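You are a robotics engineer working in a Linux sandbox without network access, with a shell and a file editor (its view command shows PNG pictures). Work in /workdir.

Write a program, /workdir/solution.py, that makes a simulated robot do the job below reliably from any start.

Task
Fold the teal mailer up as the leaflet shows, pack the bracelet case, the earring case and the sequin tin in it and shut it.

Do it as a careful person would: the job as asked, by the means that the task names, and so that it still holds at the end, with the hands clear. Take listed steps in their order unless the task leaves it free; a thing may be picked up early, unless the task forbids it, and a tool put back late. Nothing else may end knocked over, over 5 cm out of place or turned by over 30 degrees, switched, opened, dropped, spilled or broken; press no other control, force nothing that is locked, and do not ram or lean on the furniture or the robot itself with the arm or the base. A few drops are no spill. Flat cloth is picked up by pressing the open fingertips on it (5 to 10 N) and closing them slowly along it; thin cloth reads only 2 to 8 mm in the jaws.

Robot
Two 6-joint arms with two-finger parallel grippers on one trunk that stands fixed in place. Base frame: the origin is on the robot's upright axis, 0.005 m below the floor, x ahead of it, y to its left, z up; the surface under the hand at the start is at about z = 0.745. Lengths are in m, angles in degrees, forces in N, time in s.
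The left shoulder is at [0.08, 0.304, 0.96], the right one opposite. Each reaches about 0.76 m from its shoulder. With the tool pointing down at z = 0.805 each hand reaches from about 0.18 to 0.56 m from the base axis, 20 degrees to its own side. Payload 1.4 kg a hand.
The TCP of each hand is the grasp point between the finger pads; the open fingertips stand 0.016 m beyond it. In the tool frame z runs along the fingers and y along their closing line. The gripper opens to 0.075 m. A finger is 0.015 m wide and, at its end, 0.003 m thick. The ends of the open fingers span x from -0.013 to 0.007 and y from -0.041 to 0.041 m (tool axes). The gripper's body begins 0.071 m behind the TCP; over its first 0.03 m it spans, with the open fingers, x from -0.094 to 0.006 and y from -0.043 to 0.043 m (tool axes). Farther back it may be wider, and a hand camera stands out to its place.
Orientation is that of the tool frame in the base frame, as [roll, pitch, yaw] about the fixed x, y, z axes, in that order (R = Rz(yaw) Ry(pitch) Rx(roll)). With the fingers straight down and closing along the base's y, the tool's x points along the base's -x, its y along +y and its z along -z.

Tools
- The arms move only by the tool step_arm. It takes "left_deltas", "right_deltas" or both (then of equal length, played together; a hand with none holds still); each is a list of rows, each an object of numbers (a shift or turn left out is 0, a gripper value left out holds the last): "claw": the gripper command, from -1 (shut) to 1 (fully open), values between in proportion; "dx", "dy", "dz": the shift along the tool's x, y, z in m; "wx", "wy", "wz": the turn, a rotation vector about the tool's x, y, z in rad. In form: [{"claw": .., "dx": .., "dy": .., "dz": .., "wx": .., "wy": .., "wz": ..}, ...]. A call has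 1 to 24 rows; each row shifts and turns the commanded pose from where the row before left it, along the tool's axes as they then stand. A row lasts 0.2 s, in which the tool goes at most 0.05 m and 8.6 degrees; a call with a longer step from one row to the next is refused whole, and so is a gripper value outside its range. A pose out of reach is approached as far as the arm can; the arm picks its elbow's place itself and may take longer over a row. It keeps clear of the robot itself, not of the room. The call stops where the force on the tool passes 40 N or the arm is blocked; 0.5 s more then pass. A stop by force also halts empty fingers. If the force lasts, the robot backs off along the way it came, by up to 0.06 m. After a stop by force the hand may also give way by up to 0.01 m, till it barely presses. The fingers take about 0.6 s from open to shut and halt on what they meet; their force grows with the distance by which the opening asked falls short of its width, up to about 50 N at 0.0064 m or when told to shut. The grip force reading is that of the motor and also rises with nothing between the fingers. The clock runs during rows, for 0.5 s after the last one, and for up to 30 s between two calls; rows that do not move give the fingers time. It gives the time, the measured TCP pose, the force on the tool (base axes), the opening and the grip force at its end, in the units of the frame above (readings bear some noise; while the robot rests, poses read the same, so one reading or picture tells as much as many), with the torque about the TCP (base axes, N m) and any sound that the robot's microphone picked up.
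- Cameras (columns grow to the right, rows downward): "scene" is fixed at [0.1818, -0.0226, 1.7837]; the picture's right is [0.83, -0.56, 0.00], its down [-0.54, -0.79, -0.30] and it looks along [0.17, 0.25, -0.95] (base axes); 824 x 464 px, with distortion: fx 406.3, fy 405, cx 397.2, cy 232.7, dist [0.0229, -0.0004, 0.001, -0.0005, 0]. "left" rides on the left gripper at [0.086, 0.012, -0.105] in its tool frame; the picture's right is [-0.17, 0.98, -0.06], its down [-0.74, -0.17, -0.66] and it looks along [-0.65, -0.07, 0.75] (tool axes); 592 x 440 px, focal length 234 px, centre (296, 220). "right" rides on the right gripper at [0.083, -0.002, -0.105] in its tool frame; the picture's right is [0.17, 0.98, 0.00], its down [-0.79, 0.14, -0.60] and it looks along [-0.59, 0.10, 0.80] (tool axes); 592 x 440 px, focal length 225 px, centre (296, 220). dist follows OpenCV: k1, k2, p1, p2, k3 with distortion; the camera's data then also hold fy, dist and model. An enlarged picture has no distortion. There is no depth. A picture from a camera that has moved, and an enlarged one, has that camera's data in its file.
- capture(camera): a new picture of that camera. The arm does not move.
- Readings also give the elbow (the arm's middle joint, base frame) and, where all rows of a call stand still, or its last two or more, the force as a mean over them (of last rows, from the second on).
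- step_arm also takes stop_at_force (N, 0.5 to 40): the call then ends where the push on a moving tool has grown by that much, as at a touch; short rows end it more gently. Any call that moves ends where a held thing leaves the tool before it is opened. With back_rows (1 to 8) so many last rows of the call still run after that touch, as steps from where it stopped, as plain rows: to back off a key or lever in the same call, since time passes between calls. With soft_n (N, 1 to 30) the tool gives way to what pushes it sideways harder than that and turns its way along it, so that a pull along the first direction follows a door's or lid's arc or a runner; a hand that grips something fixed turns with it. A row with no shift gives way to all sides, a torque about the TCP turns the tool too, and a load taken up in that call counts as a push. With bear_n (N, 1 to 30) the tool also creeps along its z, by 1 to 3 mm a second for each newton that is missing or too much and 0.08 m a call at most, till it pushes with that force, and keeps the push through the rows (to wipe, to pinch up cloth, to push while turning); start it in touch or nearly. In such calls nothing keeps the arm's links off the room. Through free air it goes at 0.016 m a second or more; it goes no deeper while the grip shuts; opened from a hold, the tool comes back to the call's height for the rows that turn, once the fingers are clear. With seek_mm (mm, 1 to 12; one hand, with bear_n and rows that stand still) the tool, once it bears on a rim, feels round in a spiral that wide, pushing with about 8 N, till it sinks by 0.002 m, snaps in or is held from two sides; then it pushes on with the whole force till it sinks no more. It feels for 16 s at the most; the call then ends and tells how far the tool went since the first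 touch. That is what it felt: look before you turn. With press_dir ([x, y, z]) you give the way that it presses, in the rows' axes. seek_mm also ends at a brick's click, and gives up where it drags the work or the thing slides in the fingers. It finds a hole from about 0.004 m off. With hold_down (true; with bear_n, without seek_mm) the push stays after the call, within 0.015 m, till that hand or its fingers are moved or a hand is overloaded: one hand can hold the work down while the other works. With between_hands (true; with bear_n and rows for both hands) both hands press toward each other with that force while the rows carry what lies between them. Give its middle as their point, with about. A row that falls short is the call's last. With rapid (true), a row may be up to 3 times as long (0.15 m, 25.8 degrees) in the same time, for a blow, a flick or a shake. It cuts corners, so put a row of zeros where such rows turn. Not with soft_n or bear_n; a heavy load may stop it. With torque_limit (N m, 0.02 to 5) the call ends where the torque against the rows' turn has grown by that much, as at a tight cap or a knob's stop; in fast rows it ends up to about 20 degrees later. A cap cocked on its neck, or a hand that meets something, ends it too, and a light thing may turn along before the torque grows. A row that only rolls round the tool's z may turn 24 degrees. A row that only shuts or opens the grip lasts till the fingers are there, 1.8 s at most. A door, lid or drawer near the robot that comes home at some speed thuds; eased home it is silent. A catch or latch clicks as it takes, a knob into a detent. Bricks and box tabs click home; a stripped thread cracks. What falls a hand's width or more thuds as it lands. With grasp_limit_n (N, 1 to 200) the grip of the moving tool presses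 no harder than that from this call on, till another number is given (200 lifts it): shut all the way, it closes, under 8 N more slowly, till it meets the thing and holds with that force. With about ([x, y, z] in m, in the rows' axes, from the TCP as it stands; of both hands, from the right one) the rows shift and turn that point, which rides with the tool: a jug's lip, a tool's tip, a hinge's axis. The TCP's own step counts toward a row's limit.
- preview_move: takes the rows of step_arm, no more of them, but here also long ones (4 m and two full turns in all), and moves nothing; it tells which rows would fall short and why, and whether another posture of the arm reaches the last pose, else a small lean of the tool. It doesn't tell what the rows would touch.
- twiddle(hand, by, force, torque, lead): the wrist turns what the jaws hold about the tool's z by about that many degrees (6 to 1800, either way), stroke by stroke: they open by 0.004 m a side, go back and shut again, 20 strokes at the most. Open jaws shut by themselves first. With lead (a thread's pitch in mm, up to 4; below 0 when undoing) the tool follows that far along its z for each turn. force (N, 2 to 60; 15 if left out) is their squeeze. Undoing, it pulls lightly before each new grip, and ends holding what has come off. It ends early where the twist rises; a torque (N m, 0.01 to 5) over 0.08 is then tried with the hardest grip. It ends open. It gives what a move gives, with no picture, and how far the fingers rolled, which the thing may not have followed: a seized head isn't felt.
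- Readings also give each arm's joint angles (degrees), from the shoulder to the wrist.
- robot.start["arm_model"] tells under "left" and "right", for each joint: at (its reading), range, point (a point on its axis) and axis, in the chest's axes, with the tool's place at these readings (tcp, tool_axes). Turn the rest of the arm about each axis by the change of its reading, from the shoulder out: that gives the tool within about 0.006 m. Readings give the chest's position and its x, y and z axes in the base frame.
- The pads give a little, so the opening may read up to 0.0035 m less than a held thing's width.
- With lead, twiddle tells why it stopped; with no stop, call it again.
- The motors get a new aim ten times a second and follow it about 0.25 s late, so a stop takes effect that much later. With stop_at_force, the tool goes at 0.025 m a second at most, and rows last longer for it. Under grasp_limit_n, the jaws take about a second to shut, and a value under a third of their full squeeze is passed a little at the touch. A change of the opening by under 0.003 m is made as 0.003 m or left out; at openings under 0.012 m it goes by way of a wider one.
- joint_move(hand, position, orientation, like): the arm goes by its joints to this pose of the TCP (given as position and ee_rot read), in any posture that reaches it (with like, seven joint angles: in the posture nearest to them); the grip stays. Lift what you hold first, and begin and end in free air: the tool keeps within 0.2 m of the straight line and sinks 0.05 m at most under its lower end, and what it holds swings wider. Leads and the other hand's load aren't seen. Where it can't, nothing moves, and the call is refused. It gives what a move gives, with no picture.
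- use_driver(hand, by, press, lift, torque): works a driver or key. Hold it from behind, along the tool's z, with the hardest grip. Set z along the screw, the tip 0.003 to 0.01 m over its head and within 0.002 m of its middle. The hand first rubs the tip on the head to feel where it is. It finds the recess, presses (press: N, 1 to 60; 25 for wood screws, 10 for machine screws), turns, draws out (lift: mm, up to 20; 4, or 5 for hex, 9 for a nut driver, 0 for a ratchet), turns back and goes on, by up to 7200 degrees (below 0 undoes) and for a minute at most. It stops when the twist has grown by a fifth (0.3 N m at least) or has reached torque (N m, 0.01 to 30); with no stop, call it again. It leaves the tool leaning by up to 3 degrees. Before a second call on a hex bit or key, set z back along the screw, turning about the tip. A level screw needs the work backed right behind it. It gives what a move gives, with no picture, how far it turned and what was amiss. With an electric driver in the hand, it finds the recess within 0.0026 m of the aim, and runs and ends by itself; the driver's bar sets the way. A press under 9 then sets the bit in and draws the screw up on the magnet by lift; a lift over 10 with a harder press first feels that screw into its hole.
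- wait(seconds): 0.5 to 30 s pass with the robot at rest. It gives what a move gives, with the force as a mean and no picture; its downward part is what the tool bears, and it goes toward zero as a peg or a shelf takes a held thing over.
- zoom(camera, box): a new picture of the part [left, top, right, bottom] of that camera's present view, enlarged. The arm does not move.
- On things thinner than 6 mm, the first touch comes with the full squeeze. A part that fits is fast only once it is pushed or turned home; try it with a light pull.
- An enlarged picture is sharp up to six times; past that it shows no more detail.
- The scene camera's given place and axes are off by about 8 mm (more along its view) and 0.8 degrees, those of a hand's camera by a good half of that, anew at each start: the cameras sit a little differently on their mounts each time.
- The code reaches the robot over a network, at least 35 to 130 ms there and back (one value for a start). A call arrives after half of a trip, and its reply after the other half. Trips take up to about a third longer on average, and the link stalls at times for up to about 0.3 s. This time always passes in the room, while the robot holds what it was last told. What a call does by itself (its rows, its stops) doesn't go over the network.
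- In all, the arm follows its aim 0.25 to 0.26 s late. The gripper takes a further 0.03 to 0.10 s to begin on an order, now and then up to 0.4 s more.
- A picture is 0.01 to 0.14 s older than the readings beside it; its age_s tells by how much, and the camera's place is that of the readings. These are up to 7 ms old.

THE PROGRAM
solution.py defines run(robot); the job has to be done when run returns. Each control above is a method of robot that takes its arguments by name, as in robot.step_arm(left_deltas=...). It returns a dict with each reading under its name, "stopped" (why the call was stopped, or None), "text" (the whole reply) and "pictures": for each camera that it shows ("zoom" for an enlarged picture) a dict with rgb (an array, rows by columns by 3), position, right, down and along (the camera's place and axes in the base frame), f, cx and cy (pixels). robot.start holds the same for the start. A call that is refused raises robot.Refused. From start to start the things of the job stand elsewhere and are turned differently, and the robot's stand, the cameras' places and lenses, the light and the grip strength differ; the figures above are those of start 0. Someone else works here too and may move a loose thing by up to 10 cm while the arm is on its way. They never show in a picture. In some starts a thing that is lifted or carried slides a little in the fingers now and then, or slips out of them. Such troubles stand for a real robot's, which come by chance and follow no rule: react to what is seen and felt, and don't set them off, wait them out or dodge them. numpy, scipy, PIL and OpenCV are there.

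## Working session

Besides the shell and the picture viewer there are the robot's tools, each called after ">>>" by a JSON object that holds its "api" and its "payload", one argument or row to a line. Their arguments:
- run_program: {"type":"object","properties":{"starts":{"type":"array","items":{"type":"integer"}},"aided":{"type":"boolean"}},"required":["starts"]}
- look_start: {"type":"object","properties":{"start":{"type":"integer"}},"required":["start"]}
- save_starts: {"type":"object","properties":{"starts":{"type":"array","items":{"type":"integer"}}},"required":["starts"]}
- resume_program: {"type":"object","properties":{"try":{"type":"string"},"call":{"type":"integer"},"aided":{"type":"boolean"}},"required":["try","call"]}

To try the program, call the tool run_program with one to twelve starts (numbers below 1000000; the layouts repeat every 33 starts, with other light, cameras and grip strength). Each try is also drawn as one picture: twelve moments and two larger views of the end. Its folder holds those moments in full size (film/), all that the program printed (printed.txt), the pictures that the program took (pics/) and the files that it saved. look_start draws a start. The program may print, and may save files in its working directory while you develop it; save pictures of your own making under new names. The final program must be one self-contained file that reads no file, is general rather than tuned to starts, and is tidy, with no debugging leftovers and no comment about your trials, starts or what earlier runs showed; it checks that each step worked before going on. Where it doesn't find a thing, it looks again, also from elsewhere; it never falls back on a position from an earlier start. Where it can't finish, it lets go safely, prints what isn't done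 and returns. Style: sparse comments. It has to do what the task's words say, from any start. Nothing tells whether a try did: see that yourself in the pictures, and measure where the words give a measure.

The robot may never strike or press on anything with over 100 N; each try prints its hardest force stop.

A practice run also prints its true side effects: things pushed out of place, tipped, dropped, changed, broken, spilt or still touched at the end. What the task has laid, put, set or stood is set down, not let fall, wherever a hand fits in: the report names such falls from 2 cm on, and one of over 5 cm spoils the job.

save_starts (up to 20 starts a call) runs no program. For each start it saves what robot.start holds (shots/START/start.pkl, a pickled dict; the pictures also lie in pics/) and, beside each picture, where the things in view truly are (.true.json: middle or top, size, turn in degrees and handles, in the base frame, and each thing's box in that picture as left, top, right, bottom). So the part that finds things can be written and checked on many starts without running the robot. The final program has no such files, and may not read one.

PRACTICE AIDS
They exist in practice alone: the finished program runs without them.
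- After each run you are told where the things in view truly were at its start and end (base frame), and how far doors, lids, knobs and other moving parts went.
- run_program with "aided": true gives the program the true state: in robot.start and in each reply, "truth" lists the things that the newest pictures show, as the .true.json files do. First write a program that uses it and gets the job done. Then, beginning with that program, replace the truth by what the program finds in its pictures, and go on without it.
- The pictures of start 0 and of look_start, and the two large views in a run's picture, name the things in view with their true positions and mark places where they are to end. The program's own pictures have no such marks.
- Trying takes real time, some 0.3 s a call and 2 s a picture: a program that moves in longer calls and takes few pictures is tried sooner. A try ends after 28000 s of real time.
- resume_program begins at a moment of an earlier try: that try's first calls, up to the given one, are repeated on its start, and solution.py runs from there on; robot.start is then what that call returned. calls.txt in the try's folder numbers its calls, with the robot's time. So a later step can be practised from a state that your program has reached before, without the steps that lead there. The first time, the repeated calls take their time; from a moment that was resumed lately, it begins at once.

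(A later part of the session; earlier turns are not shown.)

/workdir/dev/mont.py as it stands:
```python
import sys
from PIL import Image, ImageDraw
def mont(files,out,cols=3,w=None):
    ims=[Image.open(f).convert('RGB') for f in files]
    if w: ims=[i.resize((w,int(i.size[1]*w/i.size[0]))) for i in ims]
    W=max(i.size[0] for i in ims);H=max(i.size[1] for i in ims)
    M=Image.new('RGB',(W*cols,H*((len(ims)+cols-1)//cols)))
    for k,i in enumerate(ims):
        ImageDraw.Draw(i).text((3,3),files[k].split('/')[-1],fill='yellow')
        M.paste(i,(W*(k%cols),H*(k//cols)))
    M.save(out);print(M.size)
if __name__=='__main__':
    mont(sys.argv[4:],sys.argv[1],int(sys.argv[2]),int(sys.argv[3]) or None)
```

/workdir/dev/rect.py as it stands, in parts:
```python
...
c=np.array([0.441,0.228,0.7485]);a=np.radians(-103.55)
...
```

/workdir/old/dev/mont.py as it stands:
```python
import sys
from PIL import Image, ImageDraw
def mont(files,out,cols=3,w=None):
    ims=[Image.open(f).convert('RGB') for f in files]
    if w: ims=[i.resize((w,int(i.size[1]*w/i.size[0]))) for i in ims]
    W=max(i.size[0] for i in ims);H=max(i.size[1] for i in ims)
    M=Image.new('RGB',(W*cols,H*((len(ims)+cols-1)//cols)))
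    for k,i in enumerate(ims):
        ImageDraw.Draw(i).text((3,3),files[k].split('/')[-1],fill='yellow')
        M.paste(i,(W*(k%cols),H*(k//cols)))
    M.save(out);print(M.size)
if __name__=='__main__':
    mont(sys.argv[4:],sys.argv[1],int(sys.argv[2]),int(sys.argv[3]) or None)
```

```bash
cd /workdir; du -sh runs shots; df -h /workdir | tail -1
```

```text
764M	runs
126M	shots
/dev/vda        252G  2.4G   79G   3% /
```

```bash
cd /workdir && python3 dev/mont.py dev/a.png 3 620 shots/{0,1,2,4,6,12,13,21,25}/pics/000_scene.png
```

```text
(1860, 1047)
```

View /workdir/dev/a.png

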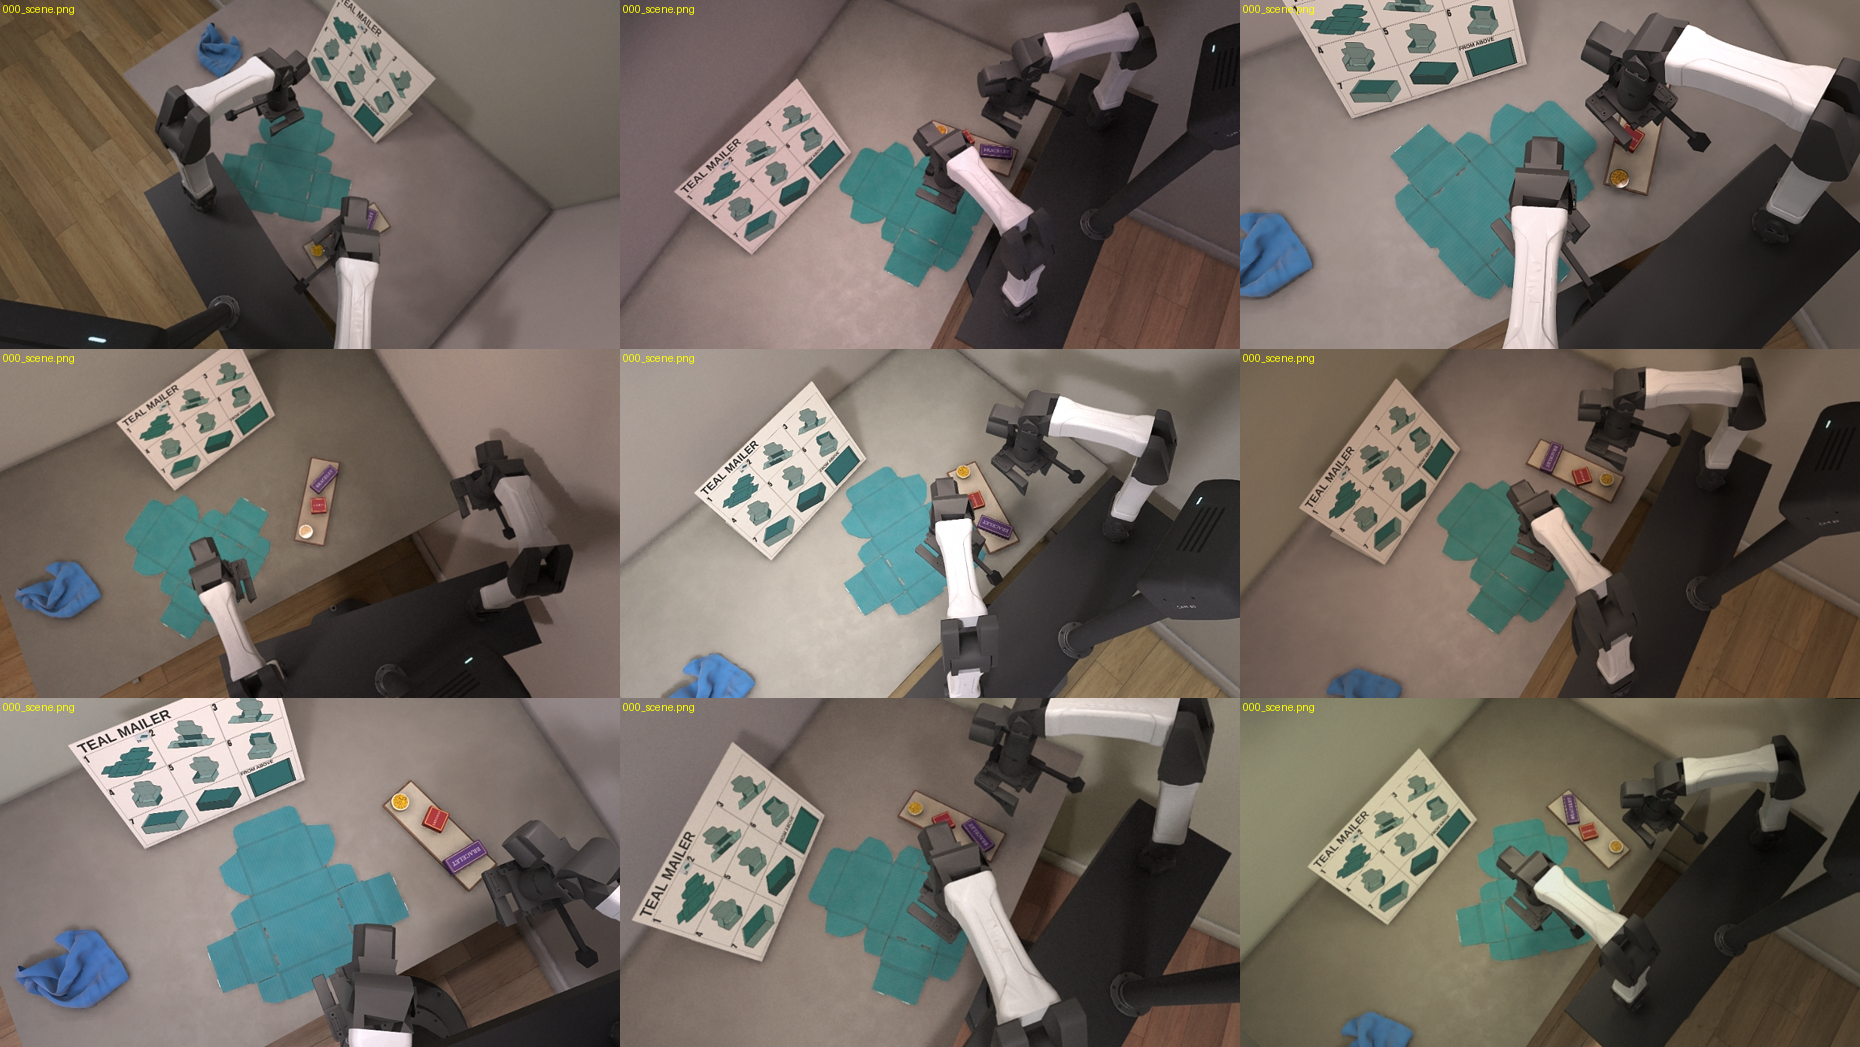

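```bash
cd /workdir && python3 -c "
import pickle,numpy as np
L=pickle.load(open('dev/lay.pkl','rb'))
print(type(L), [k for k in L[0] if not k.startswith('teal mailer ')])
for k,v in L[12].items():
    if k in('teal mailer','teal mailer lid','bracelet case') or not k.startswith('teal'): print(k,v)
for i in range(33):
    T=L[i];o='%2d'%i
    for n in T:
        if n.startswith('teal mailer ') or 'case' in n or 'tin' in n:continue
        t=T[n];c=t.get('centre') or t.get('top')
        o+=' | %s %d,%d,%d'%(n[:6],c[0]*1e3,c[1]*1e3,t.get('yaw',0))
    print(o)
"; cat dev/rect.py dev/top.py
```

```text
<class 'dict'> ['teal mailer', 'bracelet case', 'earring case', 'sequin tin', 'order board']
teal mailer {'name': 'teal mailer', 'centre': [0.4, 0.095, 0.742], 'size': [0.196, 0.123, 0.003], 'yaw': -98.0, 'tilt': 0, 'foot_top_z': [0.741, 0.744], 'box': [220, 156, 355, 227]}
bracelet case {'name': 'bracelet case', 'centre': [0.498, -0.207, 0.758], 'size': [0.1, 0.04, 0.017], 'yaw': 96.0, 'tilt': 0, 'foot_top_z': [0.75, 0.767], 'box': [106, 250, 170, 281]}
earring case {'name': 'earring case', 'centre': [0.388, -0.193, 0.758], 'size': [0.05, 0.05, 0.017], 'yaw': 134.0, 'tilt': 0, 'foot_top_z': [0.75, 0.767], 'box': [85, 195, 133, 236]}
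sequin tin {'name': 'sequin tin', 'centre': [0.317, -0.218, 0.758], 'size': [0.044, 0.044, 0.017], 'yaw': -92.0, 'tilt': 0, 'foot_top_z': [0.75, 0.767], 'box': [40, 162, 85, 194]}
order board {'name': 'order board', 'centre': [0.418, -0.208, 0.745], 'size': [0.1, 0.29, 0.009], 'yaw': -89.0, 'tilt': 0, 'foot_top_z': [0.741, 0.75], 'box': [18, 137, 182, 287]}
 0 | teal m 313,252,-47 | order  380,-26,-93
 1 | teal m 364,125,-90 | order  367,-101,96
 2 | teal m 468,107,-176 | order  377,-287,-145
 3 | teal m 441,228,-104 | order  485,-150,-96
 4 | teal m 431,388,-49
 5 | teal m 438,118,-114 | order  381,-240,-98
 6 | teal m 407,87,-100 | order  384,-146,69
 7 | teal m 391,213,-75 | order  486,-130,-105
 8 | teal m 342,377,-92 | order  366,-101,-84
 9 | teal m 413,-24,-92 | order  423,-313,-124
10 | teal m 418,217,-80
11 | teal m 358,213,-69 | order  338,-119,-131
12 | teal m 400,95,-98 | order  418,-208,-89
13 | teal m 471,214,-88 | order  581,-158,113
14 | teal m 332,359,-117 | order  385,-107,-10
15 | teal m 419,93,-77 | order  428,-231,-96
16 | teal m 466,-9,-64 | order  499,-336,58
17 | teal m 414,-60,-80
18 | teal m 359,254,-87
19 | teal m 329,140,-123 | order  422,-151,-89
20 | teal m 462,245,-101 | order  426,-67,100
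21 | teal m 422,95,-71 | order  515,-137,99
22 | teal m 428,252,-101 | order  484,-77,-92
23 | teal m 469,121,-75 | order  459,-277,-100
24 | teal m 458,162,-68 | order  485,-160,58
25 | teal m 413,279,-125 | order  478,-32,-96
26 | teal m 327,155,-90 | order  419,-226,73
27 | teal m 375,22,-96 | order  372,-324,-126
28 | teal m 316,206,-80
29 | teal m 358,162,-54 | order  440,-116,-91
30 | teal m 297,360,-70 | order  478,-23,107
31 | teal m 403,79,-108 | order  376,-254,-123
32 | teal m 434,-34,-84 | order  436,-330,94
import json,numpy as np,cv2
c=np.array([0.441,0.228,0.7485]);a=np.radians(-103.55)
U=np.array([np.cos(a),np.sin(a),0]);V=np.array([-np.sin(a),np.cos(a),0])
S=4
us=np.arange(-240*S,240*S)/S/1000;vs=np.arange(310*S,-140*S,-1)/S/1000
P=c+us[None,:,None]*U+vs[:,None,None]*V
out=np.zeros(P.shape,np.uint8)
for k in [15,16,17,18,19]:
    j=json.load(open(f'runs/003_start3/pics/0{k}_zoom.json'));im=cv2.imread(f'runs/003_start3/pics/0{k}_zoom.png')
    d=P-j['position'];z=d@j['along'];x=(d@j['right'])/z*j['f']+j['cx'];y=(d@j['down'])/z*j['f']+j['cy']
    w=cv2.remap(im,x.astype('f4'),y.astype('f4'),cv2.INTER_CUBIC)
    m=(x>1)&(x<im.shape[1]-2)&(y>1)&(y<im.shape[0]-2)
    out[m]=w[m]
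cv2.imwrite('dev/rect.png',out)
import pickle,json,numpy as np,cv2
S=0.0042
xs=np.arange(.92,0.0,-S);ys=np.arange(0.72,-0.5,-S)
P=np.stack(np.broadcast_arrays(xs[:,None],ys[None,:],0.742),-1)
T=[]
for s in range(33):
    j=pickle.load(open(f'shots/{s}/start.pkl','rb'))['pictures']['scene']
    d=P-j['position'];z=d@j['along'];x=(d@j['right'])/z;y=(d@j['down'])/z
    r2=x*x+y*y;k=1+j['dist'][0]*r2+j['dist'][1]*r2*r2
    w=cv2.remap(j['rgb'][...,::-1],(x*k*j['f']+j['cx']).astype('f4'),(y*k*j['fy']+j['cy']).astype('f4'),cv2.INTER_LINEAR).copy()
    for y0 in(.3,-.3): cv2.circle(w,(int((ys[0]-y0)/S),int((xs[0]-.06)/S)),int(.53/S),(0,255,255),1)
    cv2.putText(w,str(s),(3,15),0,0.5,(0,255,255));T.append(w)
    t={}
    for c in ['scene','left','right']:
        for q in json.load(open(f'shots/{s}/pics/000_{c}.true.json'))['things']: t[q['name']]=q
    m,b=t['teal mailer'],t.get('order board');a=np.radians(m['yaw']);R=np.array([[np.cos(a),np.sin(a)],[-np.sin(a),np.cos(a)]])
    print(s,m['centre'][:2],int(m['yaw']),b and (b['centre'][:2],int(b['yaw']),(R@np.subtract(b['centre'],m['centre'])[:2]*1e3).astype(int).tolist()),end=' | ' if s%2==0 else '\n')
T+=[T[0]*0]*3
cv2.imwrite('dev/a.png',np.vstack([np.hstack(T[i*6:i*6+6]) for i in range(6)]))
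```

```bash
cd /workdir && python3 dev/top.py >/dev/null; echo done
```

```text
done
```

View /workdir/dev/a.png

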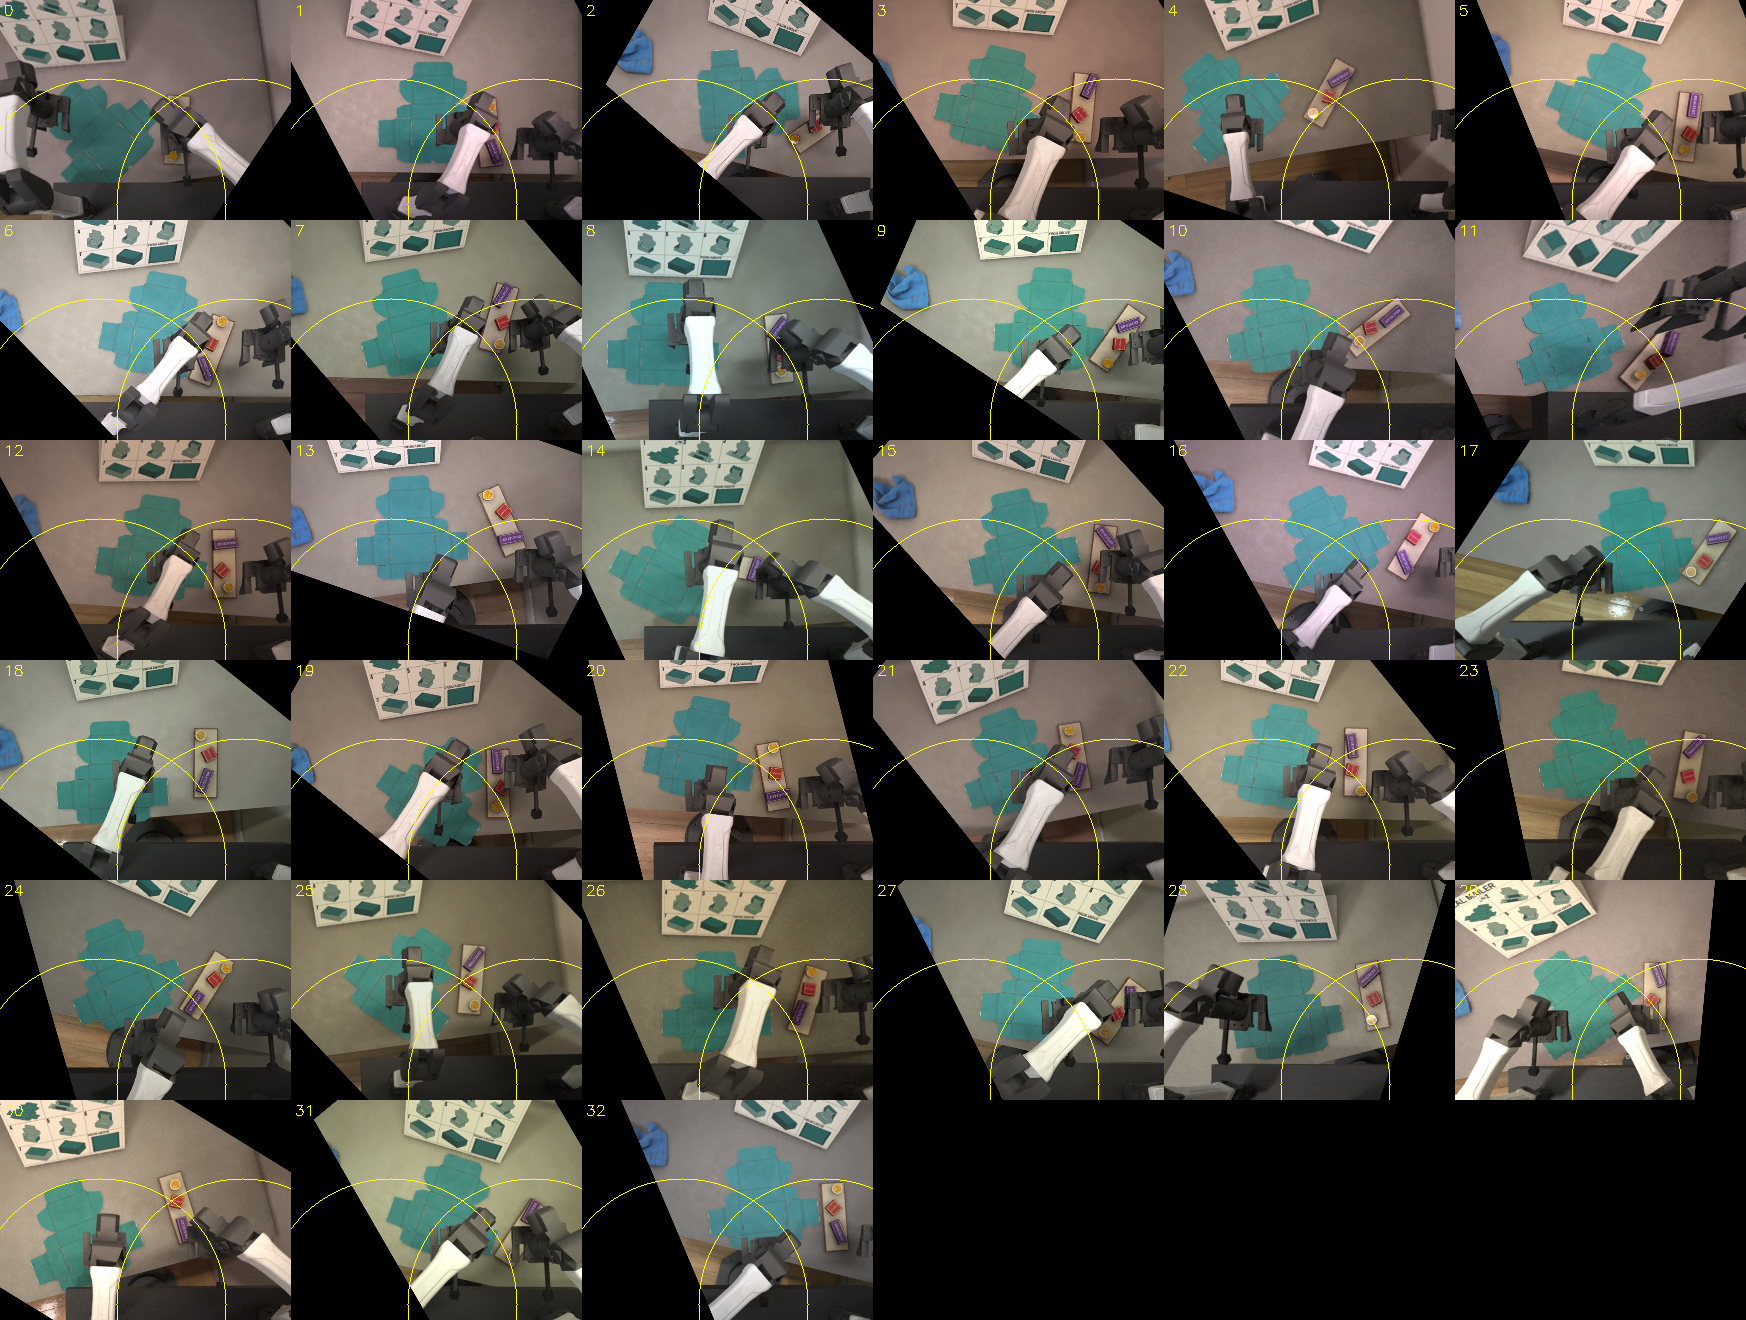

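```bash
cd /workdir && cat > dev/col.py <<'E'
import pickle,json,numpy as np,cv2,sys
sys.path.insert(0,'dev');import vis
np.set_printoptions(suppress=True,precision=2,linewidth=200)
L=pickle.load(open('dev/lay.pkl','rb'))
S={}
for s in range(33):
    st=pickle.load(open(f'shots/{s}/start.pkl','rb'))
    for c in('scene','left','right'):
        im=st['pictures'][c]['rgb'].astype('f4')+8
        a=np.log(im[...,0]/im[...,1]);b=np.log(im[...,2]/im[...,1])
        m0=im.max(-1)>70;a0,b0=np.median(a[m0&(abs(a)<.4)]),np.median(b[m0&(abs(a)<.4)]);S.setdefault('grey',[]).append((a0,b0,np.median(im[m0][:,1])))
        for t in json.load(open(f'shots/{s}/pics/000_{c}.true.json'))['things']:
            n=t['name'];l,tp,r,bt=[max(0,x) for x in t['box']];A,B,V=a[tp:bt,l:r]-a0,b[tp:bt,l:r]-b0,im[tp:bt,l:r].max(-1)
            k={'teal mailer':A<-.25,'bracelet case':B>.25,'earring case':(A>.5)&(B>-.2),'sequin tin':B<-.4}.get(n)
            if k is not None and k.size and k.mean()>.2:S.setdefault(n,[]).append((np.median(A[k]),np.median(B[k]),np.median(V[k])))
        k=(a-a0<-.3)&(b-b0>.35)
        if k.sum()>800:S.setdefault('cloth',[]).append((np.median(a[k]-a0),np.median(b[k]-b0),0))
for n,v in S.items():print(n,len(v),np.percentile(v,[0,5,50,95,100],axis=0).T.tolist().__repr__()[:0],*np.percentile(v,[0,5,50,95,100],axis=0).T)
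E
python3 dev/col.py; ls runs/073_start12/pics | head -8; for d in runs/07[3-9]*; do echo $d $(tail -1 $d/calls.txt | cut -c1-60) $(stat -c %y $d/log.txt | cut -c12-19); done; ls runs/*/calobs.pkl
```

```text
528_right.json
528_right.png
532_right.json
532_right.png
538_right.json
538_right.png
540_right.json
540_right.png
runs/073_start12 474 723.1 s capture 06:00:23
runs/074_start12 521 799.7 s zoom 06:09:04
runs/075_start12 525 804.8 s zoom 06:13:05
runs/076_start12 526 805.5 s zoom 06:16:34
runs/077_start12 554 853.6 s zoom 06:21:25
runs/078_start12 572 897.7 s zoom 06:23:57
runs/079_start12 551 843.5 s capture 06:28:41
runs/010_start22/calobs.pkl
runs/027_start12/calobs.pklTraceback (most recent call last):
  File "/workdir/dev/col.py", line 13, in <module>
    n=t['name'];l,tp,r,bt=[max(0,x) for x in t['box']];A,B,V=a[tp:bt,l:r]-a0,b[tp:bt,l:r]-b0,im[tp:bt,l:r].max(-1)
                                             ~^^^^^^^
KeyError: 'box'
```

```bash
cd /workdir && sed -i "s/for x in t\['box'\]/for x in t.get('box',[0]*4)/" dev/col.py && python3 dev/col.py
```

```text
grey 99  [-0.06 -0.01  0.08  0.16  0.21] [-0.26 -0.2  -0.11 -0.03  0.03] [102.  108.9 124.  150.1 166. ]
teal mailer 96  [-0.79 -0.76 -0.65 -0.57 -0.54] [-0.06 -0.01  0.06  0.15  0.17] [ 99.  110.  141.  173.5 185. ]
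bracelet case 97  [0.16 0.21 0.27 0.36 0.41] [0.38 0.41 0.49 0.62 0.68] [ 33.   71.  101.  139.  153.5]
sequin tin 81  [0.1  0.16 0.21 0.3  0.32] [-1.34 -1.15 -0.77 -0.54 -0.44] [ 89. 114. 174. 232. 255.]
cloth 42  [-0.61 -0.57 -0.5  -0.41 -0.4 ] [0.37 0.38 0.41 0.48 0.52] [0. 0. 0. 0. 0.]
earring case 93  [0.62 0.7  0.86 1.02 1.17] [-0.11 -0.02  0.1   0.25  0.27] [ 77.   95.2 153.  190.2 214. ]
```

```bash
cd /workdir && ls runs/056_start12/pics runs/073_start12/pics runs/078_start12/pics runs/076_start12/pics | grep png | tr '\n' ' '; python3 dev/mont.py dev/a.png 3 592 $(ls runs/056_start12/pics/*.png | tail -2) $(ls runs/073_start12/pics/*.png | tail -2) $(ls runs/076_start12/pics/*.png | tail -2)
```

```text
269_right.png 271_right.png 289_right.png 291_right.png 296_right.png 301_right.png 303_right.png 305_right.png 327_left.png 329_left.png 334_left.png 339_left.png 341_left.png 343_left.png 352_right.png 354_right.png 528_right.png 532_right.png 538_right.png 540_right.png 548_right.png 561_left.png 565_left.png 576_right.png 579_right.png 590_right.png 601_left.png 604_left.png 605_zoom.png 636_left.png 645_left.png 651_left.png 653_left.png 656_zoom.png (1776, 880)
```

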